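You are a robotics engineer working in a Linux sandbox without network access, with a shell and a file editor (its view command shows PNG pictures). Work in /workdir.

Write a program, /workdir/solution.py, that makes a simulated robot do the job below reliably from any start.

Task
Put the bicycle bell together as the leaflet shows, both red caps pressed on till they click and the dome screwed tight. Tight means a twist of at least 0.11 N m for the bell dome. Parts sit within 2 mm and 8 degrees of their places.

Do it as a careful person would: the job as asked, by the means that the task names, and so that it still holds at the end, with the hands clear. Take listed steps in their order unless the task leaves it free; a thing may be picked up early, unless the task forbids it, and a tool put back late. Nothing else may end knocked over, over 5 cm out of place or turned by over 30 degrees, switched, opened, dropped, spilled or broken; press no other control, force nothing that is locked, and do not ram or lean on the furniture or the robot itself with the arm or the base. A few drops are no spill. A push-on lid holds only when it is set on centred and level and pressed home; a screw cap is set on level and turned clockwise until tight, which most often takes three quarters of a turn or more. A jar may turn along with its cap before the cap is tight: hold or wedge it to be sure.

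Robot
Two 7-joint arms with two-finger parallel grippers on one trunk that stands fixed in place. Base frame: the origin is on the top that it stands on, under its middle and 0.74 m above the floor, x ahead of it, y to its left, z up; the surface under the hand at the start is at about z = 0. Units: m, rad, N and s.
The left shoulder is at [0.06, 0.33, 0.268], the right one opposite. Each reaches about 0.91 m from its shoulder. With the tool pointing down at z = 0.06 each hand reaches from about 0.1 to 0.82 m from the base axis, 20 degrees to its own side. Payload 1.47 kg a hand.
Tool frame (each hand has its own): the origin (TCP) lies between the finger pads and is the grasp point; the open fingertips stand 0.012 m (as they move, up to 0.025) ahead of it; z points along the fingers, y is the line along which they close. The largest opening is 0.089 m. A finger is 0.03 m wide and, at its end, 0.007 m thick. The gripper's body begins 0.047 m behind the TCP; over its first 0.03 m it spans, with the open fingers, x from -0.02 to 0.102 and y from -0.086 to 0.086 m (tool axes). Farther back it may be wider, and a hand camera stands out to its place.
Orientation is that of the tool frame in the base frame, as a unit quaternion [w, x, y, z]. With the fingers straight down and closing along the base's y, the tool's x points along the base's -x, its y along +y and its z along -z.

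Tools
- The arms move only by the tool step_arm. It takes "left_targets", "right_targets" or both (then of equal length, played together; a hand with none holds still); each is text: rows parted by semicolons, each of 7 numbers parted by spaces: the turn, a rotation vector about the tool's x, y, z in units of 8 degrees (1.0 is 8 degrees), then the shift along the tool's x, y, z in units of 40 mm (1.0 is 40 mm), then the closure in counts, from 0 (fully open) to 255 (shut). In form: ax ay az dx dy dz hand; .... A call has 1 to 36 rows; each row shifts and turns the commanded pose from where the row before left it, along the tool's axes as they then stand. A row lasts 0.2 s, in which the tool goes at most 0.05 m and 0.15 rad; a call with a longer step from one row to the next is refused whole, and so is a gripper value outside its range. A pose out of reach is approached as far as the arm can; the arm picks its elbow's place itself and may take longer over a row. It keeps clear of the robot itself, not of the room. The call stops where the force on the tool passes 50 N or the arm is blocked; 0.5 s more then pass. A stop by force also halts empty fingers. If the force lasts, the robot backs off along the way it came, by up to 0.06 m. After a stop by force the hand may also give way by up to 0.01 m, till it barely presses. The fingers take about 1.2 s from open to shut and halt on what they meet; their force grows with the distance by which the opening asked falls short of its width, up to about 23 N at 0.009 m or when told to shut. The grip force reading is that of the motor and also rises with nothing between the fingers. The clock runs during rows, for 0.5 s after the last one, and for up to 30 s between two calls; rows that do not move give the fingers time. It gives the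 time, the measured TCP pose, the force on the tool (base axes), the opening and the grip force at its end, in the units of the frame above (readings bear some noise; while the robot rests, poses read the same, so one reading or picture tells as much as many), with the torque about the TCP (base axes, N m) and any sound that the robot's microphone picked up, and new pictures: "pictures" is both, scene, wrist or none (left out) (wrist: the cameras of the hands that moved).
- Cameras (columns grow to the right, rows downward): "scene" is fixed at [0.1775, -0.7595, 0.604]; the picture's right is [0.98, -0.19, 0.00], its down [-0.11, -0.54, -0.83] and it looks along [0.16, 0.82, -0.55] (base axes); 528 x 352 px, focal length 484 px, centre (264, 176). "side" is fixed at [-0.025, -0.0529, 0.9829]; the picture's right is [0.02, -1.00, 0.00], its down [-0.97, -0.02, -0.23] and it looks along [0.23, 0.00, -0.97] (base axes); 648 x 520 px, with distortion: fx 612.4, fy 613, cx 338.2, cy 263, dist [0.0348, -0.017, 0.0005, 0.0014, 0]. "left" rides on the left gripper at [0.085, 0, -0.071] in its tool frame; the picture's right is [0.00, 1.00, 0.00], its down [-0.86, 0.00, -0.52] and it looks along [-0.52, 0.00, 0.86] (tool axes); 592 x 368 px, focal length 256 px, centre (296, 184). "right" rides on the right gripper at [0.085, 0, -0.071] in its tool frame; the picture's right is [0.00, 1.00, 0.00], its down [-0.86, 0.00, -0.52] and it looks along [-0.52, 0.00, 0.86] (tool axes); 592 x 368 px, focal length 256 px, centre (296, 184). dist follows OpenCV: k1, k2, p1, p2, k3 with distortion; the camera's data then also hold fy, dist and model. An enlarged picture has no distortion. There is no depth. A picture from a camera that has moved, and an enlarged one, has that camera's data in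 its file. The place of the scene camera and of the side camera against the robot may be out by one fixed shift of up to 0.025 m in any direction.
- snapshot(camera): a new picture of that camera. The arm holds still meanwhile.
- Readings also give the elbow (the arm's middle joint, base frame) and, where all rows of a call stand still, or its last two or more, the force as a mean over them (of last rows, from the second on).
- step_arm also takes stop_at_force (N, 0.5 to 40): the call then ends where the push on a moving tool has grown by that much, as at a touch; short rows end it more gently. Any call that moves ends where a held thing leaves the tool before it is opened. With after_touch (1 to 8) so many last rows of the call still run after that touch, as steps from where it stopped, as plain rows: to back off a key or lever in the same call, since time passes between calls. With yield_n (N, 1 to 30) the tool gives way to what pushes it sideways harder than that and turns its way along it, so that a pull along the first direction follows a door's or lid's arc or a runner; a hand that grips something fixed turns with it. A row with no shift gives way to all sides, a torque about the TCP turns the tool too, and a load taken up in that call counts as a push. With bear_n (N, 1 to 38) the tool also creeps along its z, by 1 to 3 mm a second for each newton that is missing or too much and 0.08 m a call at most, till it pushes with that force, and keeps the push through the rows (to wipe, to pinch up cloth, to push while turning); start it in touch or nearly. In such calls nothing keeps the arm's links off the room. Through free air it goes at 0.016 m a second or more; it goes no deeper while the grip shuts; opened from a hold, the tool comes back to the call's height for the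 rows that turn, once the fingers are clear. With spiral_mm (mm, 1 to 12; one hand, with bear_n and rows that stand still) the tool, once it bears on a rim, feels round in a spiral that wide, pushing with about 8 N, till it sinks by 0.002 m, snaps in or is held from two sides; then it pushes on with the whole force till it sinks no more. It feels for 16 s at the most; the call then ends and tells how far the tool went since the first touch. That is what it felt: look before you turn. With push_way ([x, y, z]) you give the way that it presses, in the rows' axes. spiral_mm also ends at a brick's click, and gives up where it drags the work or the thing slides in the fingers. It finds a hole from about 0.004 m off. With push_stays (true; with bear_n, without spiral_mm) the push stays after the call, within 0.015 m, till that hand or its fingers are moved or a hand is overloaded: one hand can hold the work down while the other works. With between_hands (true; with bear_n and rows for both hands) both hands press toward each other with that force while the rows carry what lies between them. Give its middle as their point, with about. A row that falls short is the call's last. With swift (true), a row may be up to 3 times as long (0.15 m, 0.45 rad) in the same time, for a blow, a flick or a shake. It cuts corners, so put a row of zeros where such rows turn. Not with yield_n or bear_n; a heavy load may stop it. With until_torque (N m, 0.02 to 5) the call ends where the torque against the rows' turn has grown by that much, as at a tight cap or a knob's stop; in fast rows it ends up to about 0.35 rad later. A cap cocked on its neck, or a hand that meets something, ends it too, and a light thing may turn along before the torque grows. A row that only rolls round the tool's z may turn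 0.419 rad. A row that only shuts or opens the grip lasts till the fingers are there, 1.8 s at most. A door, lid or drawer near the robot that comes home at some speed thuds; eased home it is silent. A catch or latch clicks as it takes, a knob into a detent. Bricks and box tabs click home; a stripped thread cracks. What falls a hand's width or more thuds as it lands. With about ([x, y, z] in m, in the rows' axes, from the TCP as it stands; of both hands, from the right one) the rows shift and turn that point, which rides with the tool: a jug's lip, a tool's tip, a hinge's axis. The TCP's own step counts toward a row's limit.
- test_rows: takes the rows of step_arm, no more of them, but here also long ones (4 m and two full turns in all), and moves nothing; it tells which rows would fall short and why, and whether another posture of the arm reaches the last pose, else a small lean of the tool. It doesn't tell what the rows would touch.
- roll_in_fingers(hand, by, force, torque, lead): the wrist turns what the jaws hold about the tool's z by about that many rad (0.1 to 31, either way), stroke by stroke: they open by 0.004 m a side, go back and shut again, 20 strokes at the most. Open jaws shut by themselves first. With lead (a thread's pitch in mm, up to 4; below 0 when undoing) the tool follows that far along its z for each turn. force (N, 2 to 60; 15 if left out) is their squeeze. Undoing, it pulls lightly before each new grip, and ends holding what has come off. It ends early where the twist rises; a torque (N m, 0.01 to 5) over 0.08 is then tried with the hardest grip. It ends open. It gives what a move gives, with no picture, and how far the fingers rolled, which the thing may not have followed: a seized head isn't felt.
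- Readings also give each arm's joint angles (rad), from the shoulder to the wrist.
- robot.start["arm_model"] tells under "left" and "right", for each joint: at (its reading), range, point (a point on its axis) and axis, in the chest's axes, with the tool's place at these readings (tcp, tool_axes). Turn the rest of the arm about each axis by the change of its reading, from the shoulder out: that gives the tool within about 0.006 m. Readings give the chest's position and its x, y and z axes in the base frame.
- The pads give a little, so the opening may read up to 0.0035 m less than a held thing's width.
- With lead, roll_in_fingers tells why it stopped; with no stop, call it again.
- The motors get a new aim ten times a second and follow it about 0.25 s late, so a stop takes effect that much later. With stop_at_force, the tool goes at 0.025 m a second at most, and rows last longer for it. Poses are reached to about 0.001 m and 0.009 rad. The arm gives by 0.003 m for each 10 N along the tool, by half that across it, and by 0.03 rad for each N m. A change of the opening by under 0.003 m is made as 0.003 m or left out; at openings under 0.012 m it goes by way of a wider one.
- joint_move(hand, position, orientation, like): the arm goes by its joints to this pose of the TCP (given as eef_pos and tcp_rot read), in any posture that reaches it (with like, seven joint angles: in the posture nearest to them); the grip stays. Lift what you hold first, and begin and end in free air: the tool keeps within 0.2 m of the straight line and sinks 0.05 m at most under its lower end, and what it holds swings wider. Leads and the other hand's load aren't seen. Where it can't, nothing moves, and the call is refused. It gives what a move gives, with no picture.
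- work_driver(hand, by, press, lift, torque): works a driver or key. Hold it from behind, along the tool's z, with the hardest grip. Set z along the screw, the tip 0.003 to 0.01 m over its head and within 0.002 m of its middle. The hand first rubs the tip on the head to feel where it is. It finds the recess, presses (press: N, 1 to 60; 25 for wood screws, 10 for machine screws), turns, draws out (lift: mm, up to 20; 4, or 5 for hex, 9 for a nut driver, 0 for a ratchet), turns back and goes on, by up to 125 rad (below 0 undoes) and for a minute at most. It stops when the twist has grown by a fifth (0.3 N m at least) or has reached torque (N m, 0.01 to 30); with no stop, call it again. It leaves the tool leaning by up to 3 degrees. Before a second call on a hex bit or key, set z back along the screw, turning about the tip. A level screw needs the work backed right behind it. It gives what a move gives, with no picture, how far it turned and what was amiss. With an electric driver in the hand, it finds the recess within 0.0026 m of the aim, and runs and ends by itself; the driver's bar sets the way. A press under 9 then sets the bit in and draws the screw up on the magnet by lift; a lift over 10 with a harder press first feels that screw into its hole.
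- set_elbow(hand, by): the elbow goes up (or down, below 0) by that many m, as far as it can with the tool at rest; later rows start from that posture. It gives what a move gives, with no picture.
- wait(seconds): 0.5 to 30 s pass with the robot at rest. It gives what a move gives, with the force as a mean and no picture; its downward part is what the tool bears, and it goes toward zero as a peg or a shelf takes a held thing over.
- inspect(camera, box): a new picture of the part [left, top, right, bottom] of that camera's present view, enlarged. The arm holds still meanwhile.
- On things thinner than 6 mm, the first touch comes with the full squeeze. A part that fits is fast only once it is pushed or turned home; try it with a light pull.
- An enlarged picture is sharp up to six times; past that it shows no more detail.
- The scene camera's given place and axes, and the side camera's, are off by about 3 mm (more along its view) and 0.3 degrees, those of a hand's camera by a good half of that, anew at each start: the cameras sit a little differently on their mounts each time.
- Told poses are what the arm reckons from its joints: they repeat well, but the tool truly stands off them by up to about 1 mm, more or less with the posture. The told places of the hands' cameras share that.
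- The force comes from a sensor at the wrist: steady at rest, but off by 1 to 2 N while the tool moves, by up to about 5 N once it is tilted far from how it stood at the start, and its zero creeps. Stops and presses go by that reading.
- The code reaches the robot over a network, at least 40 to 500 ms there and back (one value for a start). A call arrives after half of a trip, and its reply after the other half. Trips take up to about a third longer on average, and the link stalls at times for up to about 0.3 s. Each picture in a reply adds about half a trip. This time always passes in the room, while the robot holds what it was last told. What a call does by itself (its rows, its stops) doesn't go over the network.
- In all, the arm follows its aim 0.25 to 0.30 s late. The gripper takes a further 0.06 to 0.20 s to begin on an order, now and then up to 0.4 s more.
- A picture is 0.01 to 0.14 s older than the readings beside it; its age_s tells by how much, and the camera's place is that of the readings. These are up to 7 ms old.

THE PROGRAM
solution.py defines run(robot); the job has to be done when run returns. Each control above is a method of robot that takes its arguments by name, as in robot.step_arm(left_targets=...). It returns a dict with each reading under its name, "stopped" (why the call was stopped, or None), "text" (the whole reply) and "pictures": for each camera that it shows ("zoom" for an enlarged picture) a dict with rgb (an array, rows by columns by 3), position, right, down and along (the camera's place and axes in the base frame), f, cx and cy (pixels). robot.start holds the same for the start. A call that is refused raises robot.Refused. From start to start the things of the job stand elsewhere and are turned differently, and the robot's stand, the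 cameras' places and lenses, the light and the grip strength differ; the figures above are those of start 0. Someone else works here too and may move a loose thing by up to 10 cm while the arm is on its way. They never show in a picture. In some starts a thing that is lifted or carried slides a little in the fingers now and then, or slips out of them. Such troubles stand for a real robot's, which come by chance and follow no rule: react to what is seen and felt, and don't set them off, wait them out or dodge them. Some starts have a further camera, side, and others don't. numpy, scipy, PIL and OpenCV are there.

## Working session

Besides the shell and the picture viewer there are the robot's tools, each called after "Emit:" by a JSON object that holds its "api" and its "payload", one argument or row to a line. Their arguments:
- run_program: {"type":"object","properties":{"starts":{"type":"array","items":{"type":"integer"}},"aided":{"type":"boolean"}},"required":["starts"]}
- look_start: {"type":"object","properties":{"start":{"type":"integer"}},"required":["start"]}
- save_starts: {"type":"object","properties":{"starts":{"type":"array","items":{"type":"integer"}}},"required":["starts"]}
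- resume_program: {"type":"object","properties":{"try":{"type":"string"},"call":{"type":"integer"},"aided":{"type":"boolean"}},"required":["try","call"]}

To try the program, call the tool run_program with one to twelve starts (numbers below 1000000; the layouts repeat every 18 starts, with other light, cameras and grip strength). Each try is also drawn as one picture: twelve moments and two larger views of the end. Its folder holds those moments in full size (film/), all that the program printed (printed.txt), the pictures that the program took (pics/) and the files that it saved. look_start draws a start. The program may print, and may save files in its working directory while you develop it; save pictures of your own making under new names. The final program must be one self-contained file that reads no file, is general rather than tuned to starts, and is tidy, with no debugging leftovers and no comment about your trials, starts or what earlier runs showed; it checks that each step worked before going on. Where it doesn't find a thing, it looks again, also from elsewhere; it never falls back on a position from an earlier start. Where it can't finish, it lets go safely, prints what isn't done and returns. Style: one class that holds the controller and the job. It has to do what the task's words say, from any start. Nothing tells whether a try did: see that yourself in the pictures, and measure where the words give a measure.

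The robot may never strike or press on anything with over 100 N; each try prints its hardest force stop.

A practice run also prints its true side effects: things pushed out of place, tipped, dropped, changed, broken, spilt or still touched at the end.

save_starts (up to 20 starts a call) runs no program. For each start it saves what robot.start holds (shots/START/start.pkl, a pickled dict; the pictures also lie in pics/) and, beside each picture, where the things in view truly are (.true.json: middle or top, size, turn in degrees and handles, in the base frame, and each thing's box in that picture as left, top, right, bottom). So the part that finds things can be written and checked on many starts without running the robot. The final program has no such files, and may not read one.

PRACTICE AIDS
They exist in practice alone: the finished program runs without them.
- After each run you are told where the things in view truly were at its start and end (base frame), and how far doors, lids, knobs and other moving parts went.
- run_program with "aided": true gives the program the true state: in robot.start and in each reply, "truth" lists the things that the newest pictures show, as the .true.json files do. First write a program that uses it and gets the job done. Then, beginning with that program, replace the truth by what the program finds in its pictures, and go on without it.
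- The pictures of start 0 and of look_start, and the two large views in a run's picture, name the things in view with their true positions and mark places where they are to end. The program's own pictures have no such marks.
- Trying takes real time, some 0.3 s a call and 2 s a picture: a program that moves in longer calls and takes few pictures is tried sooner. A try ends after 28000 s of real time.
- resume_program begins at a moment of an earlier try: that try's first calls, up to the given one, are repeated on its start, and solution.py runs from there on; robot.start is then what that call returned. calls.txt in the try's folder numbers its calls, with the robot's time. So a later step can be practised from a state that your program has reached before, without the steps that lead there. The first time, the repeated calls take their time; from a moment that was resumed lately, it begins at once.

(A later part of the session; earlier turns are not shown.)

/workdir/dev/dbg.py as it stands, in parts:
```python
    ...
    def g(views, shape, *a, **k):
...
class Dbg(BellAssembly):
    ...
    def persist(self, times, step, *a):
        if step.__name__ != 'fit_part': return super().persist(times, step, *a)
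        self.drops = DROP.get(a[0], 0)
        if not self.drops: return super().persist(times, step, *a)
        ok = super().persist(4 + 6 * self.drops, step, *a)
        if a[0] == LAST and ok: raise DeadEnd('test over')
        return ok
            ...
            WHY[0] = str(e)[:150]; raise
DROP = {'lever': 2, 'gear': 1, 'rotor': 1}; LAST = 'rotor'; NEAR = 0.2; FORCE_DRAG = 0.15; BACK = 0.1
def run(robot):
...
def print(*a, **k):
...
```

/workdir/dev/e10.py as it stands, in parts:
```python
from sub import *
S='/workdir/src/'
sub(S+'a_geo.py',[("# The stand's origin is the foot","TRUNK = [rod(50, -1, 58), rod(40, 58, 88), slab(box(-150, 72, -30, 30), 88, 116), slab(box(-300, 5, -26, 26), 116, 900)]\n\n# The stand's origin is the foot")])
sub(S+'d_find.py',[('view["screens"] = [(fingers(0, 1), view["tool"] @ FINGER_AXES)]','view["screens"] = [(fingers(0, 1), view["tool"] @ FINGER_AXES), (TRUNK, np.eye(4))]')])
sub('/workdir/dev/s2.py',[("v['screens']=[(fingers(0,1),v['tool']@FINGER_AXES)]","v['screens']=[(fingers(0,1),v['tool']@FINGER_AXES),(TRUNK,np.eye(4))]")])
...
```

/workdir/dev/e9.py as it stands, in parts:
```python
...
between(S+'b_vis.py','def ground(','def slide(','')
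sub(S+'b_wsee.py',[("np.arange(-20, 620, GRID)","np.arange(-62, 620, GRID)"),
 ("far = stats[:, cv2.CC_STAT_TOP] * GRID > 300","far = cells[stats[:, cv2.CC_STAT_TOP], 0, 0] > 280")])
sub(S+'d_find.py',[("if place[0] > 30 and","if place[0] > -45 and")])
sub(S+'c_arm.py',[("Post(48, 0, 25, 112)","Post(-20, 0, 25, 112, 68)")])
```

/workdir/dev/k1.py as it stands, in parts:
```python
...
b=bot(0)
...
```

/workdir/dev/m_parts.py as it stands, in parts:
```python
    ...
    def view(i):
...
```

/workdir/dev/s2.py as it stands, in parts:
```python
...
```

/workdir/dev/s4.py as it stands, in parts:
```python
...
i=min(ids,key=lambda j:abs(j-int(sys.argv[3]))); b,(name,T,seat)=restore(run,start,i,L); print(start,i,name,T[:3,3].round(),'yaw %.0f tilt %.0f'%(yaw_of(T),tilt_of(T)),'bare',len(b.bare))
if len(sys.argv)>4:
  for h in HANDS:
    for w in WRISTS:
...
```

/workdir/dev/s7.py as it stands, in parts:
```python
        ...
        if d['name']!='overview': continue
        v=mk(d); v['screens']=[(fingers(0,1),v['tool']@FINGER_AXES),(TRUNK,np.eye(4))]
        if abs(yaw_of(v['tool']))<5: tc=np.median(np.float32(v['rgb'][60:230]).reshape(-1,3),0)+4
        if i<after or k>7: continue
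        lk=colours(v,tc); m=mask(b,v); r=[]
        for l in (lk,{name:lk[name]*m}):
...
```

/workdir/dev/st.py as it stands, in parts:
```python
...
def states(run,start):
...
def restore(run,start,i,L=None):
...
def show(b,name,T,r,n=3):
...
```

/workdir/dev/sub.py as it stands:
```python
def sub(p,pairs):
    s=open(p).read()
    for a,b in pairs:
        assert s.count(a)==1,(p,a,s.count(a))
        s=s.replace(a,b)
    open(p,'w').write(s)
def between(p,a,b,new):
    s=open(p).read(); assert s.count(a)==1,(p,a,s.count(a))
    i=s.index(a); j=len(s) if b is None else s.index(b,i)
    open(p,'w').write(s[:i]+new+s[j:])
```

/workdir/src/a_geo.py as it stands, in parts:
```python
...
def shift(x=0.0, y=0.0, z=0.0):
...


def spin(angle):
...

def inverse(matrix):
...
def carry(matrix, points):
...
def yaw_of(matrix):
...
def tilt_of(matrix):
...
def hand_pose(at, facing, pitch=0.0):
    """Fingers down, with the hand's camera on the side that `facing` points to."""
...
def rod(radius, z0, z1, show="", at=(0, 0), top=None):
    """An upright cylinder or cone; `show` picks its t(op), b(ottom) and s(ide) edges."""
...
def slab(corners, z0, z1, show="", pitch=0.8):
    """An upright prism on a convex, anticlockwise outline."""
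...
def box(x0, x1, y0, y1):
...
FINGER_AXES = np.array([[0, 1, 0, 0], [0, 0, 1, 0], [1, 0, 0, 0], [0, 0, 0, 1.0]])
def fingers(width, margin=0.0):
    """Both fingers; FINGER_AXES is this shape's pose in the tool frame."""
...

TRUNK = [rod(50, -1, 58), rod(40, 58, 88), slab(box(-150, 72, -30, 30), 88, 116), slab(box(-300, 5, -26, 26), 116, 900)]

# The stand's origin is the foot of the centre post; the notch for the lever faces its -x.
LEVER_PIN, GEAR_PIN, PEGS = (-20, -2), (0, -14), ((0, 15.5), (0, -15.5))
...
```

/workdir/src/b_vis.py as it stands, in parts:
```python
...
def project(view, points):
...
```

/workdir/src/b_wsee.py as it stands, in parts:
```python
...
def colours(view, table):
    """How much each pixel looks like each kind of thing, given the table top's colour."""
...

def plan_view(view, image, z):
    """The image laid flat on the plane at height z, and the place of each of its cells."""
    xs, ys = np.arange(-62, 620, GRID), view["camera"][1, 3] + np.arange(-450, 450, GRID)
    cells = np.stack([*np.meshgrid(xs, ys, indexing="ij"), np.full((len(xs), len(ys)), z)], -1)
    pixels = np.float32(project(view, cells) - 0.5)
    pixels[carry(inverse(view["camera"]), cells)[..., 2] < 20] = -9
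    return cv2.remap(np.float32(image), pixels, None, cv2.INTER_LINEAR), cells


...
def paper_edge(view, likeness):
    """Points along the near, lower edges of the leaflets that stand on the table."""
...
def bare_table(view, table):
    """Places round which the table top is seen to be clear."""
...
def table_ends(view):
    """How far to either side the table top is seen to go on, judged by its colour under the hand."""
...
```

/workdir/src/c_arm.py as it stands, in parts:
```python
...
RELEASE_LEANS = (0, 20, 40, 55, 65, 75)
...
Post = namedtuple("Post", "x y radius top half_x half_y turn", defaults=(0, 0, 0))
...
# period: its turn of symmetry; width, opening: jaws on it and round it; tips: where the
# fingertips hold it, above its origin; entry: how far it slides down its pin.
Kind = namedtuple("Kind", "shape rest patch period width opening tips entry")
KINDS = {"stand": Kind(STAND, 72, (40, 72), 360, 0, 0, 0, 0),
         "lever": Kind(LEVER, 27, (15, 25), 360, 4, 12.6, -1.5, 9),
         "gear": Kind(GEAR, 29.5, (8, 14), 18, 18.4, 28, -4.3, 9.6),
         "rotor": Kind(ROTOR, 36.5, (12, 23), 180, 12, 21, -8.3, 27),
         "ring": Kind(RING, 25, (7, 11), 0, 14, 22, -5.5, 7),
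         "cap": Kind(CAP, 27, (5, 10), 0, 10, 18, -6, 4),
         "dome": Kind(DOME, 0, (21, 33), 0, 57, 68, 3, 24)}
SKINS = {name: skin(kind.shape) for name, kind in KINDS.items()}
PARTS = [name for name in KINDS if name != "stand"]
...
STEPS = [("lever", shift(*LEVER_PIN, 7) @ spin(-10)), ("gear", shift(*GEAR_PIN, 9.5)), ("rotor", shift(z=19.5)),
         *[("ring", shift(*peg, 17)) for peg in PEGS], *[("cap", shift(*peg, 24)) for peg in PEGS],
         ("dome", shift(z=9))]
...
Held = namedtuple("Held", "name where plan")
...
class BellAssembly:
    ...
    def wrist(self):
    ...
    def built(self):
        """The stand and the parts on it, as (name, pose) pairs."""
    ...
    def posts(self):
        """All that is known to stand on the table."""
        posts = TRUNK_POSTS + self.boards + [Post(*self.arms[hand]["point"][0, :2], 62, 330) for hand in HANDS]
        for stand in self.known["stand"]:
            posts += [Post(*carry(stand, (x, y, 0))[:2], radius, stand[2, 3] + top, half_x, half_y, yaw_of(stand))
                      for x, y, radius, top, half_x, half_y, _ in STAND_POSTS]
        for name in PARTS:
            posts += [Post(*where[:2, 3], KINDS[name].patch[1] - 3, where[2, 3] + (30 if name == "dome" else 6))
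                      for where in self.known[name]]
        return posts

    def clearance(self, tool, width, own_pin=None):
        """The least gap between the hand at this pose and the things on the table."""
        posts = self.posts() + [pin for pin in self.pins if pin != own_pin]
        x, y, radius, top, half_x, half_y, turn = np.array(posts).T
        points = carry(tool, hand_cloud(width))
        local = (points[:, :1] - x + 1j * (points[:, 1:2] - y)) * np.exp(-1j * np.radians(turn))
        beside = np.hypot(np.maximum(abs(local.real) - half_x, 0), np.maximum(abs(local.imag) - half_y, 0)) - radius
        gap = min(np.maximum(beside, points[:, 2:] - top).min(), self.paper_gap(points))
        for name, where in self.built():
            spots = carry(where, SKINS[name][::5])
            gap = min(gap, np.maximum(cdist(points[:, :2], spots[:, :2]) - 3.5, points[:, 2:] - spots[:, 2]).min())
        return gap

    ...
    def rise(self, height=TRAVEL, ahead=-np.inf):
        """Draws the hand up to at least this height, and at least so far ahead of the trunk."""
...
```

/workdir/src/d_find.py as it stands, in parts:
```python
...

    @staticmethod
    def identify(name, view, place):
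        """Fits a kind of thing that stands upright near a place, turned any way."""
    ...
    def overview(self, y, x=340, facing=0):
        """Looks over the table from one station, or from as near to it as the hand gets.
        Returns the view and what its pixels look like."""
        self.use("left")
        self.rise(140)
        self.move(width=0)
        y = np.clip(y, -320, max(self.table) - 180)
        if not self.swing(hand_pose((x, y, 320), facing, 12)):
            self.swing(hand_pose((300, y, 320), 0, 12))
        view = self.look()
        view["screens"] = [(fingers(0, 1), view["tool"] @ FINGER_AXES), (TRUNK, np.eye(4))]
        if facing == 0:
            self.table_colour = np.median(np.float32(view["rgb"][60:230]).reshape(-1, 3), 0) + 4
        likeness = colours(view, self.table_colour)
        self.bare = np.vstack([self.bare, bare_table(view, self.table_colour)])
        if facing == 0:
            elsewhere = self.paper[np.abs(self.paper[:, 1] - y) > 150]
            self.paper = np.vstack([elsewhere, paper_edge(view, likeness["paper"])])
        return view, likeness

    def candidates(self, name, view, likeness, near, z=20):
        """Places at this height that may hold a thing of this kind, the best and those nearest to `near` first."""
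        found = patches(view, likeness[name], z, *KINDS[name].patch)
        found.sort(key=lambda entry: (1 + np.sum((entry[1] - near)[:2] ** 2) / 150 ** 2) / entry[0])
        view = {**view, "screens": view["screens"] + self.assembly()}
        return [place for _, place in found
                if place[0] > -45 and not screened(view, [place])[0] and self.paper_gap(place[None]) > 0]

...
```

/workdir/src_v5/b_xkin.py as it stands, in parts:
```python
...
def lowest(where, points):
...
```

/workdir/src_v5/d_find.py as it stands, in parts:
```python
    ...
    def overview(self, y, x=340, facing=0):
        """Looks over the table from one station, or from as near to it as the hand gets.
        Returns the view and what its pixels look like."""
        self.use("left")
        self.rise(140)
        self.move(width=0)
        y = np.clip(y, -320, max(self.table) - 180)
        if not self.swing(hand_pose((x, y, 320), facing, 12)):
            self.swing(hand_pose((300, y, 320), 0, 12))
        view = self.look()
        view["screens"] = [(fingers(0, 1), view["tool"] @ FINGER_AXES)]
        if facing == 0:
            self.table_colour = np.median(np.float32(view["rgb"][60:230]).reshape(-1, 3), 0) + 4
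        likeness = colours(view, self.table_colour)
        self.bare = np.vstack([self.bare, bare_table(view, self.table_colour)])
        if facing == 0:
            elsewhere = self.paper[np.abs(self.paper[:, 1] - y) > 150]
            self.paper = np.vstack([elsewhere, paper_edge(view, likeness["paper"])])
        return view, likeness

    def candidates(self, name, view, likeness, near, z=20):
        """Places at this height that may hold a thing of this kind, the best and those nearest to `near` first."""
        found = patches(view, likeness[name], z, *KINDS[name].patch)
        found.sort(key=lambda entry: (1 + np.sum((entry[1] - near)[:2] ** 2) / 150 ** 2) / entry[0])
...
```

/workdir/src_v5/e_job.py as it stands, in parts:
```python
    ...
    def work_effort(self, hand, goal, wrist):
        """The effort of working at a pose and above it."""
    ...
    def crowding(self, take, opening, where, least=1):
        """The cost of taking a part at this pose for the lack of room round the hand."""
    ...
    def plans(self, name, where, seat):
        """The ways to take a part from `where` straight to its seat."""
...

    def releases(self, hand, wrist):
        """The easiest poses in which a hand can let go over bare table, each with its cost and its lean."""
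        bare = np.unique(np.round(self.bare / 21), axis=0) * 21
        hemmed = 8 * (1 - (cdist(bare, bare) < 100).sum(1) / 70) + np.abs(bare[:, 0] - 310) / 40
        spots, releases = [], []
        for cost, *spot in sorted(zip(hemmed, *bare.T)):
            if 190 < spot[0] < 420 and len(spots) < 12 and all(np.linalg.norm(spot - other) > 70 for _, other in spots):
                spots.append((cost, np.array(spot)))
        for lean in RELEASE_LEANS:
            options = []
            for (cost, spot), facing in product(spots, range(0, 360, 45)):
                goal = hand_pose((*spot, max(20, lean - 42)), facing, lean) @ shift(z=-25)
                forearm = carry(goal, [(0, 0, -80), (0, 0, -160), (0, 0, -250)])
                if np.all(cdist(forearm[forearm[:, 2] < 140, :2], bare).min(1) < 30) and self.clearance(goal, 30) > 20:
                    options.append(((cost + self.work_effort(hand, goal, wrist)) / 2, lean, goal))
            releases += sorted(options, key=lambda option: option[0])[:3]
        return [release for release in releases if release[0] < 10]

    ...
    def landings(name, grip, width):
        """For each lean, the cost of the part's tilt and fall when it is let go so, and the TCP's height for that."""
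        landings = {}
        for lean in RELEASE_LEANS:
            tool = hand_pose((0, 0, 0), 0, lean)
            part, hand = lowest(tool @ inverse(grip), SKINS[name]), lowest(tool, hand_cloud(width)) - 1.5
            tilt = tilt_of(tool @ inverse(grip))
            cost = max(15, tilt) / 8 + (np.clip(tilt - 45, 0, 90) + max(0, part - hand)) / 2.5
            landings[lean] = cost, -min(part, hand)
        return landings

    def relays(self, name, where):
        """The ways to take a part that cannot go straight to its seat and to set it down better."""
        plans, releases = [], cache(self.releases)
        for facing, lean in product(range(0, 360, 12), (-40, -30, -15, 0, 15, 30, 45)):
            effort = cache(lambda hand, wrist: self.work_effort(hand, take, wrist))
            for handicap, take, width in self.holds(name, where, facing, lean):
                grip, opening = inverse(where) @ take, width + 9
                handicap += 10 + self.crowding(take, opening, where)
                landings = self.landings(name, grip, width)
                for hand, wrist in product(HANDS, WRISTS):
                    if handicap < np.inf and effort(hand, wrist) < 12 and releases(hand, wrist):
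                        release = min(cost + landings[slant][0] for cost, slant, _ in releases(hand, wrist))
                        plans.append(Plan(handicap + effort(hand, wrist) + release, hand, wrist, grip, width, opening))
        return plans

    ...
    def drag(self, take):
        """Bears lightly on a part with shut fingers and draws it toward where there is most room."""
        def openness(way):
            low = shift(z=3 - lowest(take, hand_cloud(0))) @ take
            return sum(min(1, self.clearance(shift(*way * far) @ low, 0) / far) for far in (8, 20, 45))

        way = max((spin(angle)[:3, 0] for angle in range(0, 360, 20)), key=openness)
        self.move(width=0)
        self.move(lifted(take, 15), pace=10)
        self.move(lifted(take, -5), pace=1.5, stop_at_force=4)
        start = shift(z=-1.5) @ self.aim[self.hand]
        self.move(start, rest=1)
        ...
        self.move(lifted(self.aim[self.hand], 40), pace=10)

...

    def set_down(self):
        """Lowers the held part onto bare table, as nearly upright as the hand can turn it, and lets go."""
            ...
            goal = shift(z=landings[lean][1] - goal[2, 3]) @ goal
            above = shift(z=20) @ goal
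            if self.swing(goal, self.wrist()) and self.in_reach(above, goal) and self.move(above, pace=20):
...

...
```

View /workdir/v/mask.png

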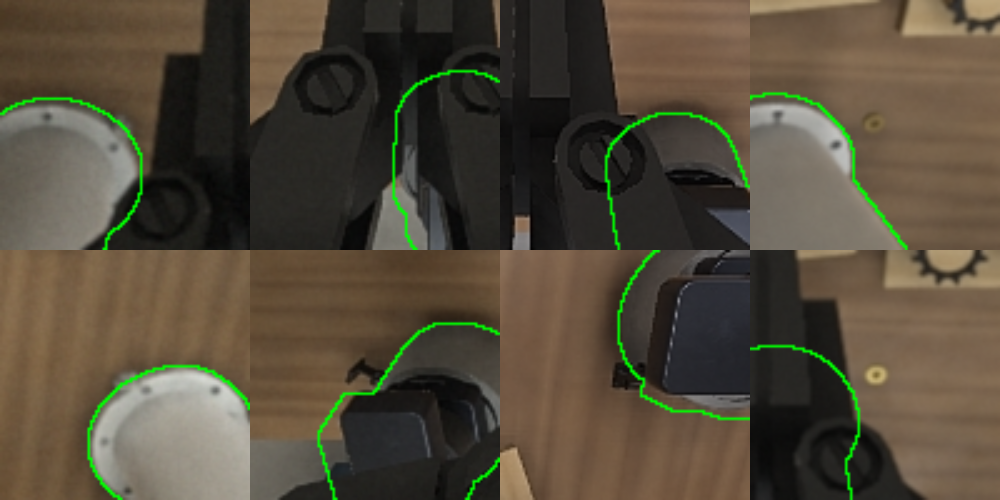

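```bash
cd /workdir/dev; cat > e11.py <<'E'
from sub import *
S='/workdir/src/'
between(S+'a_geo.py','TRUNK = [',"# The stand's origin",'''# The robot's trunk, in the base frame.
TRUNK = [rod(50, 0, 58, "tb"), rod(40, 58, 88, "tb"), slab(box(-150, 72, -29, 29), 88, 116, "tb"),
         slab(box(-150, 5, -25, 25), 116, 300, "tb")]

''')
sub(S+'b_wsee.py',[('def plan_view(','''def silhouette(view, shape):
    """Which pixels a shape in the base frame covers."""
    covered = np.zeros(view["rgb"].shape[:2], np.uint8)
    for points in (piece["edges"][:, :3] for piece in shape):
        ahead = points[carry(inverse(view["camera"]), points)[:, 2] > 20]
        if len(ahead):
            cv2.fillConvexPoly(covered, cv2.convexHull(np.int32(project(view, ahead))), 1)
    return covered


def plan_view(''')])
between(S+'d_find.py','        view["screens"] = [(fingers(0, 1)','    def candidates(','''        view["screens"] = [(fingers(0, 1), view["tool"] @ FINGER_AXES)]
        if facing == 0:
            self.table_colour = np.median(np.float32(view["rgb"][60:230]).reshape(-1, 3), 0) + 4
        likeness = colours(view, self.table_colour)
        self.bare = np.vstack([self.bare, bare_table(view, self.table_colour)])
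        if facing == 0:
            elsewhere = self.paper[np.abs(self.paper[:, 1] - y) > 150]
            self.paper = np.vstack([elsewhere, paper_edge(view, likeness["paper"])])
            self.table += table_ends(view)
        beside_trunk = 1 - silhouette(view, TRUNK)
        return view, {name: image * beside_trunk for name, image in likeness.items()}

''')
sub(S+'c_arm.py',[
 ('''# fingertips hold it, above its origin; entry: how far it slides down its pin.
Kind = namedtuple("Kind", "shape rest patch period width opening tips entry")''','''# fingertips hold it, above its origin; entry: how far it slides down its pin;
# topple: the greatest tilt from which it falls back upright.
Kind = namedtuple("Kind", "shape rest patch period width opening tips entry topple")'''),
 ('360, 0, 0, 0, 0)','360, 0, 0, 0, 0, 0)'),('-1.5, 9)','-1.5, 9, 50)'),('-4.3, 9.6)','-4.3, 9.6, 60)'),('-8.3, 27)','-8.3, 27, 22)'),
 ('-5.5, 7)','-5.5, 7, 60)'),('-6, 4)','-6, 4, 30)'),('68, 3, 24)','68, 3, 24, 60)'),
 ('"""All that is known to stand on the table."""','"""What is known to stand on the table, apart from the parts and their pins."""'),
 ('''        for name in PARTS:
            posts += [Post(*where[:2, 3], KINDS[name].patch[1] - 3, where[2, 3] + (30 if name == "dome" else 6))
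                      for where in self.known[name]]
''',''),
 ('''        for name, where in self.built():
            spots = carry(where, SKINS[name][::5])
            gap = min(gap, np.maximum(cdist(points[:, :2], spots[:, :2]) - 3.5, points[:, 2:] - spots[:, 2]).min())
''','''        for name, where in self.built() + [(name, where) for name in PARTS for where in self.known[name]]:
            if np.linalg.norm(points - where[:3, 3], axis=1).min() < 130:
                spots = carry(where, SKINS[name][::5])
                gap = min(gap, np.maximum(cdist(points[:, :2], spots[:, :2]) - 4, points[:, 2:] - spots[:, 2]).min())
''')])
between(S+'e_job.py','    def releases(','    @staticmethod\n    def landings','''    def free_spots(self, hand):
        """Places on bare table within a hand's reach, each with a cost for being hemmed in or far from the bell."""
        bare = np.unique(np.round(self.bare / 21), axis=0) * 21
        costs = 8 * (1 - (cdist(bare, bare) < 100).sum(1) / 70) + np.abs(bare[:, 0] - 310) / 40
        costs += np.abs(bare[:, 1] - self.known["stand"][0][1, 3]) / 150
        near = np.linalg.norm(bare - self.arms[hand]["point"][0, :2], axis=1) < 620
        spots = []
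        for cost, *spot in sorted(zip(costs[near], *bare[near].T)):
            if 190 < spot[0] < 420 and len(spots) < 12 and all(np.linalg.norm(spot - other) > 70 for _, other in spots):
                spots.append((cost, np.array(spot)))
        return spots

    def releases(self, hand, wrist):
        """The poses in which a hand can let go over bare table, each with its cost and its lean."""
        releases = []
        for (cost, spot), facing, lean in product(self.free_spots(hand), range(0, 360, 45), RELEASE_LEANS):
            goal = hand_pose((*spot, max(20, lean - 42)), facing, lean) @ shift(z=-25)
            forearm = carry(goal, [(0, 0, -80), (0, 0, -160), (0, 0, -250)])
            if np.all(cdist(forearm[forearm[:, 2] < 140, :2], self.bare).min(1) < 30) and self.clearance(goal, 30) > 20:
                releases.append(((cost + self.work_effort(hand, goal, wrist)) / 2, lean, goal))
        return [release for release in releases if release[0] < 10]

''')
sub(S+'e_job.py',[
 ('''            cost = max(15, tilt) / 8 + (np.clip(tilt - 45, 0, 90) + max(0, part - hand)) / 2.5
            landings[lean] = cost, -min(part, hand)''','''            toppling = 9 * (tilt > KINDS[name].topple) + np.clip(tilt - 60, 0, 80) / 2.5
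            landings[lean] = max(15, tilt) / 8 + toppling + max(0, part - hand) / 2.5, -min(part, hand)'''),
 ('handicap += 10 + self.crowding(take, opening, where)','handicap += 10 + 8 * (tilt_of(where) < 10) + self.crowding(take, opening, where)')])
between(S+'e_job.py','    def set_down(','            above = shift(z=20) @ goal','''    def landing_sites(self):
        """Poses for letting go of the held part, first those that leave it upright and easy to take to its seat."""
        name, where, plan = self.held
        kind, landings = KINDS[name], self.landings(name, inverse(where), plan.width)

        @cache
        def onward(x, y, turn):
            upright = shift(x, y, -lowest(np.eye(4), SKINS[name])) @ spin(turn)
            return min((plan.cost for plan in self.plans(name, upright, STEPS[len(self.fitted)][1])), default=30)

        sites = [(cost + landings[lean][0], shift(z=landings[lean][1] - goal[2, 3]) @ goal)
                 for cost, lean, goal in self.releases(self.hand, self.wrist())]
        sites = sorted(sites, key=lambda site: site[0])[:60]
        for index, (cost, goal) in enumerate(sites):
            x, y = np.round((goal @ where)[:2, 3] / 70) * 70
            turn = round(yaw_of(goal @ where) / 15) * 15 if kind.period > 90 else 0
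            sites[index] = cost + onward(x, y, turn) / (3 if tilt_of(goal @ where) < kind.topple else 12), goal
        return [goal for _, goal in sorted(sites, key=lambda site: site[0])[:15]]

    def set_down(self):
        """Lowers the held part onto bare table, as nearly upright as the hand can turn it, and lets go."""
        _, where, plan = self.held
        self.rise(self.aim[self.hand][2, 3] + 35 * (self.aim[self.hand][2, 3] < 140))
        for goal in self.landing_sites():
''')
E
python3 e11.py; sed -i "s/,(TRUNK,np.eye(4))//" s2.py s7.py; sed -i "s/lk=colours(v,tc)$/lk={n:m*(1-silhouette(v,TRUNK)) for n,m in colours(v,tc).items()}/" s2.py; sed -i "s/m=mask(b,v)/m=np.float32(1-silhouette(v,TRUNK))/" s7.py; python3 s2.py | cut -c1-200 & python3 s7.py; wait; ./tr.sh 035 606 DRAG 1 8 | cut -c1-130; ./tr.sh 035 609 DRAG 1 8 | cut -c1-130
```

```text
602 gear: ->- ->- ->- 5>5 4>4 ->- 2>2 ->-
603 lever: ->- 1>- 1>- ->- ->- ->- ->0 ->-
402 lever: ->- ->- 0>0 0>0 ->- 0>0 0>0 ->-
409 ring: ->- 9>9 9>9 9>9 10>10 ->- 10>10 ->-
lever 148 views; back cands by rank [1, 3, 5, 3] [((-40.0), (354.0)), ((-40.0), (340.0)), ((-40.0), (340.0)), ((-36.0), (367.0))]
gear 148 views; back cands by rank [0, 0, 1, 1] []
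rotor 148 views; back cands by rank [0, 0, 0, 0] []
ring 148 views; back cands by rank [0, 0, 1, 0] []
cap 148 views; back cands by rank [0, 0, 0, 0] []
dome 148 views; back cands by rank [0, 0, 0, 2] []
DRAG [272. 61. 56.]
918 move l [267.3 61.9 82.6] -45 err [-0.1 -0.3 0. ] F [-0.8 -0.3 -0. ] w 0.0 
920 move l [271.8 60.9 70.7] -44 err [0.4 -0.4 0.1] F [-0.9 -0.3 0.9] w 0.0 
923 move l [272.2 61.2 50.7] -44 err [-1.1 -0.5 -2.1] F [-0.9 0. -0.7] w 0.0 [55 26 -5 116 4 80 3] FAIL stopped in row 14 (left ha
925 move l [272.1 61.2 51.5] -44 err [-0.6 0.4 -0.6] F [-1.4 -0.8 -1.6] w 0.0 
929 move l [294.6 22.2 51.5] -44 err [0. 0.3 -0.3] F [-0.8 -0.4 0.2] w 0.0 
930 move l [293.9 21.5 91.5] -44 err [-0.3 -0.3 0.2] F [-0.4 -0.3 0.4] w 0.0 
932 move l [293.9 21.5 140. ] -44 err [-0.6 0.3 -0.3] F [-0.9 0.2 -0.1] w 0.0 
DRAG [230. 169. 75.]
107 move l [229.8 167.4 111.3] -45 err [-0.4 0.1 0.2] F [0.2 -0.5 0. ] w 0.0 
108 move l [229.7 168.7 90.3] -45 err [-0.2 -0.3 0.6] F [0.2 -0.8 -0.1] w 0.0 
111 move l [229.8 168.8 70.3] -45 err [-2. -0.1 -5.3] F [-0.4 -0.8 -0.7] w 0.0 [62 -9 -18 153 -4 61 2] FAIL stopped in row 12 (lef
112 move l [229.7 168.8 74.4] -45 err [-0.2 0.1 -1.5] F [-2.1 -0.5 -2.3] w 0.0 
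116 move l [207.2 207.8 74.4] -45 err [0.3 0.3 0.1] F [0.1 -0.8 0.2] w 0.0 
117 move l [207. 207.6 114.4] -45 err [-0.6 0.2 -0.2] F [-0. -0.8 0.1] w 0.0 
118 move l [207. 207.6 140. ] -45 err [-0.3 0. -0.1] F [0.2 -0.8 0. ] w 0.0 
```

```bash
cd /workdir/dev; python3 - <<'E'
from sub import *
sub('/workdir/src/e_job.py',[("start = shift(z=-1.5) @ self.aim[self.hand]","start = shift(z=-2.5) @ self.aim[self.hand]")])
sub('/workdir/dev/s4.py',[("if len(sys.argv)>4:\n  for h","if max(b.table)>800: b.table+=[1035]\nif len(sys.argv)>4:\n  for h")])
open('/workdir/dev/s4.py','a').write('''
if r:
    p=min(r,key=lambda p:p.cost); b.hand=p.hand; b.wrist=lambda:p.wrist; b.held=Held(name,inverse(p.grip),p); t=time.time(); g=b.landing_sites()[0]; e=g@b.held.where
    up=shift(*e[:2,3],-lowest(np.eye(4),SKINS[name]))@spin(yaw_of(e))
    print('   site',e[:3,3].round(),'lean %.0f tilt %.0f yaw %.0f'%(180-tilt_of(g),tilt_of(e),yaw_of(e)),'onward %.1f'%min((q.cost for q in b.plans(name,up,seat)),default=99),'%.0fs'%(time.time()-t))
''')
E
(python3 s4.py 35 607 108 x; python3 s4.py 35 608 54;  python3 s4.py 35 601 25 ) > /tmp/a1 2>&1 & (python3 s4.py 35 601 175;  python3 s4.py 35 605 105; python3 s4.py 35 604 95 ) >/tmp/a3 2>&1 ; wait; cat /tmp/a1 /tmp/a3 | cut -c1-175
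```

```text
607 108 lever [359. 718.   2.] yaw -129 tilt 162 bare 2773
   left 0 {0: 1.4, 20: 1.4, 40: 3.9, 55: 4.7, 65: 4.9, 75: 5.2}
   left 150 {0: 7.7, 20: 4.5, 40: 3.0, 55: 4.8, 65: 4.6, 75: 5.0}
   left -150 {0: 7.7, 20: 5.8, 40: 3.0, 55: 4.0, 65: 5.3}
   right 0 {0: 5.8, 20: 5.8, 40: 7.8}
   right 150 {40: 8.7}
   right -150 {20: 9.2, 40: 7.3}
   n 0 939 26s
   26.9 left 0 w16 take [376.7 739.5  29.7] f48 lean -40 gap 30.0 part@tips [-3.6  0.9 13.6] | rel [291. 861.  35.] f0 lean 75 tilt 162->47 fall 3
   27.6 left 0 w16 take [374.  736.5  29.7] f48 lean -40 gap 28.4 part@tips [-0.5  0.9 11. ] | rel [291. 861.  35.] f0 lean 75 tilt 162->47 fall 7
   drags 161
   0.0 left 0 w0 take [370.  726.4  42.5] f45 lean -25 gap 22.2 part@tips [ 4.7 -2.2 17.7]
   site [327. 860.  22.] lean 75 tilt 47 yaw -4 onward 1.0 9s
608 54 lever [343. 637.   8.] yaw -137 tilt 3 bare 1734
   12.4 left 150 w4 take [357.9 649.3  30.3] f-47 lean -2 gap 40.0 part@tips [ 0.  18.3 -1.5]
   n 3 1565 29s
   23.0 left 0 w16 take [354.1 647.1  25.9] f36 lean -0 gap 43.4 part@tips [-15.    2.2  -7.3] | rel [309. 792.  34.] f45 lean 20 tilt 3->17 fall 0
   23.0 left 0 w16 take [357.3 649.5  25.9] f36 lean -0 gap 47.4 part@tips [-19.    2.2  -7.3] | rel [309. 792.  35.] f45 lean 20 tilt 3->17 fall 0
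   site [305. 785.  12.] lean 20 tilt 17 yaw -128 onward 12.3 9s
601 25 lever [195. 119.  17.] yaw 127 tilt 2 bare 359
   n 0 143 13s
   32.6 right 0 w12 take [193.5 143.   35. ] f84 lean -0 gap 3.0 part@tips [-23.8   3.6  -7. ] | rel [273. 252.  26.] f90 lean 0 tilt 2->2 fall 1
   32.6 right 0 w12 take [193.9 147.   35. ] f84 lean -0 gap 3.0 part@tips [-27.8   3.6  -7. ] | rel [273. 252.  26.] f90 lean 0 tilt 2->2 fall 1
   site [254. 266.   8.] lean 0 tilt 2 yaw -2 onward 5.1 2s
601 175 rotor [316. 429.   5.] yaw 14 tilt 89 bare 2827
   n 0 1394 33s
   28.8 left 0 w41 take [315.5 430.1  23.5] f96 lean -0 gap 141.9 part@tips [-0.9  0.5 -5.6] | rel [235. 277.  35.] f45 lean 75 tilt 89->15 fall 13
   29.9 left 0 w41 take [315.9 426.1  23.5] f96 lean -0 gap 141.0 part@tips [ 3.1  0.5 -5.6] | rel [235. 277.  35.] f45 lean 75 tilt 89->15 fall 17
   site [248. 289.  30.] lean 75 tilt 15 yaw 42 onward 3.0 33s
605 105 gear [195. 120.  18.] yaw -2 tilt 2 bare 1483
   n 0 30 15s
   34.9 left 0 w20 take [203.8 124.2  36.3] f-156 lean -15 gap 1.3 part@tips [14.  -0.  -9.3] | rel [315. 336.  26.] f0 lean 0 tilt 2->17 fall 1
   35.0 left 0 w20 take [203.8 124.2  36.3] f24 lean 15 gap 1.3 part@tips [-14.    0.   -9.3] | rel [315. 336.  26.] f0 lean 0 tilt 2->17 fall 1
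   site [329. 336.  11.] lean 0 tilt 17 yaw 153 onward 0.1 80s
604 95 lever [456. 813.   7.] yaw 102 tilt 1 bare 3486
   n 0 637 35s
   23.5 left 0 w16 take [460.6 792.   25.8] f96 lean -0 gap 149.4 part@tips [21.2 -1.9 -6.6] | rel [315. 819.  26.] f45 lean 0 tilt 1->1 fall 1
   23.5 left 0 w16 take [460.2 796.   25.8] f96 lean -0 gap 151.1 part@tips [17.2 -1.9 -6.6] | rel [315. 819.  26.] f45 lean 0 tilt 1->1 fall 1
   site [313. 840.   8.] lean 0 tilt 1 yaw 96 onward 12.1 13s
```

```bash
cd /workdir/dev; python3 - <<'E'
from sub import *
S='/workdir/src/'
sub(S+'e_job.py',[('''            tilt = tilt_of(tool @ inverse(grip))
            toppling = 9 * (tilt > KINDS[name].topple) + np.clip(tilt - 60, 0, 80) / 2.5
            landings[lean] = max(15, tilt) / 8 + toppling + max(0, part - hand) / 2.5, -min(part, hand)''','''            tilt, fall = tilt_of(tool @ inverse(grip)), max(0, part - hand)
            toppling = 12 * (tilt + fall > KINDS[name].topple) + np.clip(tilt - 60, 0, 80) / 2.5
            landings[lean] = max(15, tilt) / 8 + fall / 2.5 + toppling, -min(part, hand)'''),("site[0])[:60]","site[0])[:30]")])
sub(S+'c_arm.py',[('-1.5, 9, 50)','-1.5, 9, 60)'),('-8.3, 27, 22)','-8.3, 27, 25)'),('-6, 4, 30)','-6, 4, 55)')])
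E
cat > s8.py <<'E'
from st import *
run,start=int(sys.argv[1]),int(sys.argv[2]); L,ids=states(run,start)
i=min(ids,key=lambda j:abs(j-int(sys.argv[3]))); b,(name,T,seat)=restore(run,start,i,L); print(start,name,T[:3,3].round(),'yaw %.0f tilt %.0f'%(yaw_of(T),tilt_of(T)))
r=b.relays(name,T)
for lean in (-40,-30,-15,0,15): show(b,name,T,[p for p in r if abs(np.degrees(np.arcsin((T@p.grip)[2,0]))-lean)<3],1)
E
(python3 s8.py 35 601 175; python3 s8.py 35 606 53) > /tmp/a1 2>&1 & (python3 s8.py 35 606 115; python3 s8.py 35 606 88) > /tmp/a3 2>&1; wait; cat /tmp/a1 /tmp/a3 | sed -E 's/take \[[^]]*\]//; s/rel \[[^]]*\]//; s/ +/ /g'
```

```text
601 rotor [316. 429. 5.] yaw 14 tilt 89
 51.1 left 150 w16 f180 lean -40 gap 96.3 part@tips [11.6 8. -5.2] | f0 lean 20 tilt 89->88 fall 0
 50.8 left 0 w18 f12 lean -30 gap 177.3 part@tips [ 8.8 -7.8 -3.4] | f90 lean 20 tilt 89->82 fall 0
 41.2 left 0 w28 f60 lean -15 gap 142.4 part@tips [20.8 1. -7.5] | f90 lean 20 tilt 89->60 fall 6
 27.5 left 0 w41 f96 lean -0 gap 143.0 part@tips [-4.9 0.5 -5.6] | f45 lean 65 tilt 89->25 fall 0
 36.9 left 0 w41 f96 lean 15 gap 139.0 part@tips [-4.3 0.5 -3.2] | f90 lean 55 tilt 89->49 fall 0
606 gear [292. 90. 10.] yaw 7 tilt 176
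 60.6 left 0 w21 f-48 lean -40 gap 1.5 part@tips [15. 0.2 -0.9] | f45 lean 65 tilt 176->74 fall 19
 64.8 left 0 w21 f-48 lean -30 gap 1.9 part@tips [13.9 0.2 -0. ] | f45 lean 65 tilt 176->84 fall 18
 71.3 left 0 w21 f-156 lean -15 gap 2.4 part@tips [ 8.8 -0.2 1.3] | f45 lean 65 tilt 176->97 fall 13
 68.8 left 0 w21 f-96 lean 0 gap 2.9 part@tips [-11.8 0.1 -0.1] | f45 lean 75 tilt 176->102 fall 7
 78.7 left 0 w21 f-96 lean 15 gap 2.4 part@tips [-12.4 0.1 0.4] | f45 lean 75 tilt 176->117 fall 8
606 rotor [316. 404. 6.] yaw -176 tilt 90
 48.1 left 0 w19 f24 lean -40 gap 180.0 part@tips [10.5 -7.3 -4.1] | f90 lean 40 tilt 90->68 fall 0
 47.8 left 0 w19 f24 lean -30 gap 182.4 part@tips [ 6.6 -7.3 -1.9] | f90 lean 40 tilt 90->69 fall 0
 25.5 left 0 w41 f96 lean -15 gap 137.0 part@tips [ 2.5 0.4 -2.5] | f90 lean 55 tilt 90->20 fall 1
 29.4 left 0 w41 f96 lean 0 gap 134.9 part@tips [-5. 0.5 -5.4] | f90 lean 75 tilt 90->16 fall 9
 36.3 left 0 w41 f96 lean 15 gap 132.9 part@tips [-0.5 0.4 -2. ] | f90 lean 55 tilt 90->50 fall 1
606 rotor [263. 68. 2.] yaw 165 tilt 177
 90.0 left 150 w16 f96 lean -40 gap 1.2 part@tips [23.3 3.7 -9.9] | f90 lean 55 tilt 177->83 fall 18
 76.6 left -150 w11 f84 lean -30 gap 1.7 part@tips [27.2 2.4 -9.4] | f135 lean 65 tilt 177->83 fall 23
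 102.8 left 0 w11 f84 lean 15 gap 1.5 part@tips [26.8 2.8 9.3] | f0 lean 0 tilt 177->167 fall 0
```

```bash
cd /workdir/dev; python3 - <<'E'
from sub import *
S='/workdir/src/'
sub(S+'e_job.py',[("12 * (tilt + fall > KINDS","12 * (tilt + fall / 2 > KINDS")])
sub(S+'c_arm.py',[('-8.3, 27, 25)','-8.3, 27, 23)'),('-6, 4, 55)','-6, 4, 50)')])
sub('dbg.py',[("FORCE_DRAG = 0.15","FORCE_DRAG = 0.0"),("4 + 6 * self.drops","8 + 4 * self.drops")])
E
awk 'length>120' ../src/*.py; ./mk2.sh dev/dbg.py; python3 -m pyflakes ../solution.py 2>&1 | head -5; python3 -c "import ast;ast.parse(open('/workdir/solution.py').read())"
```

```text
python3.13: No module named pyflakes
```

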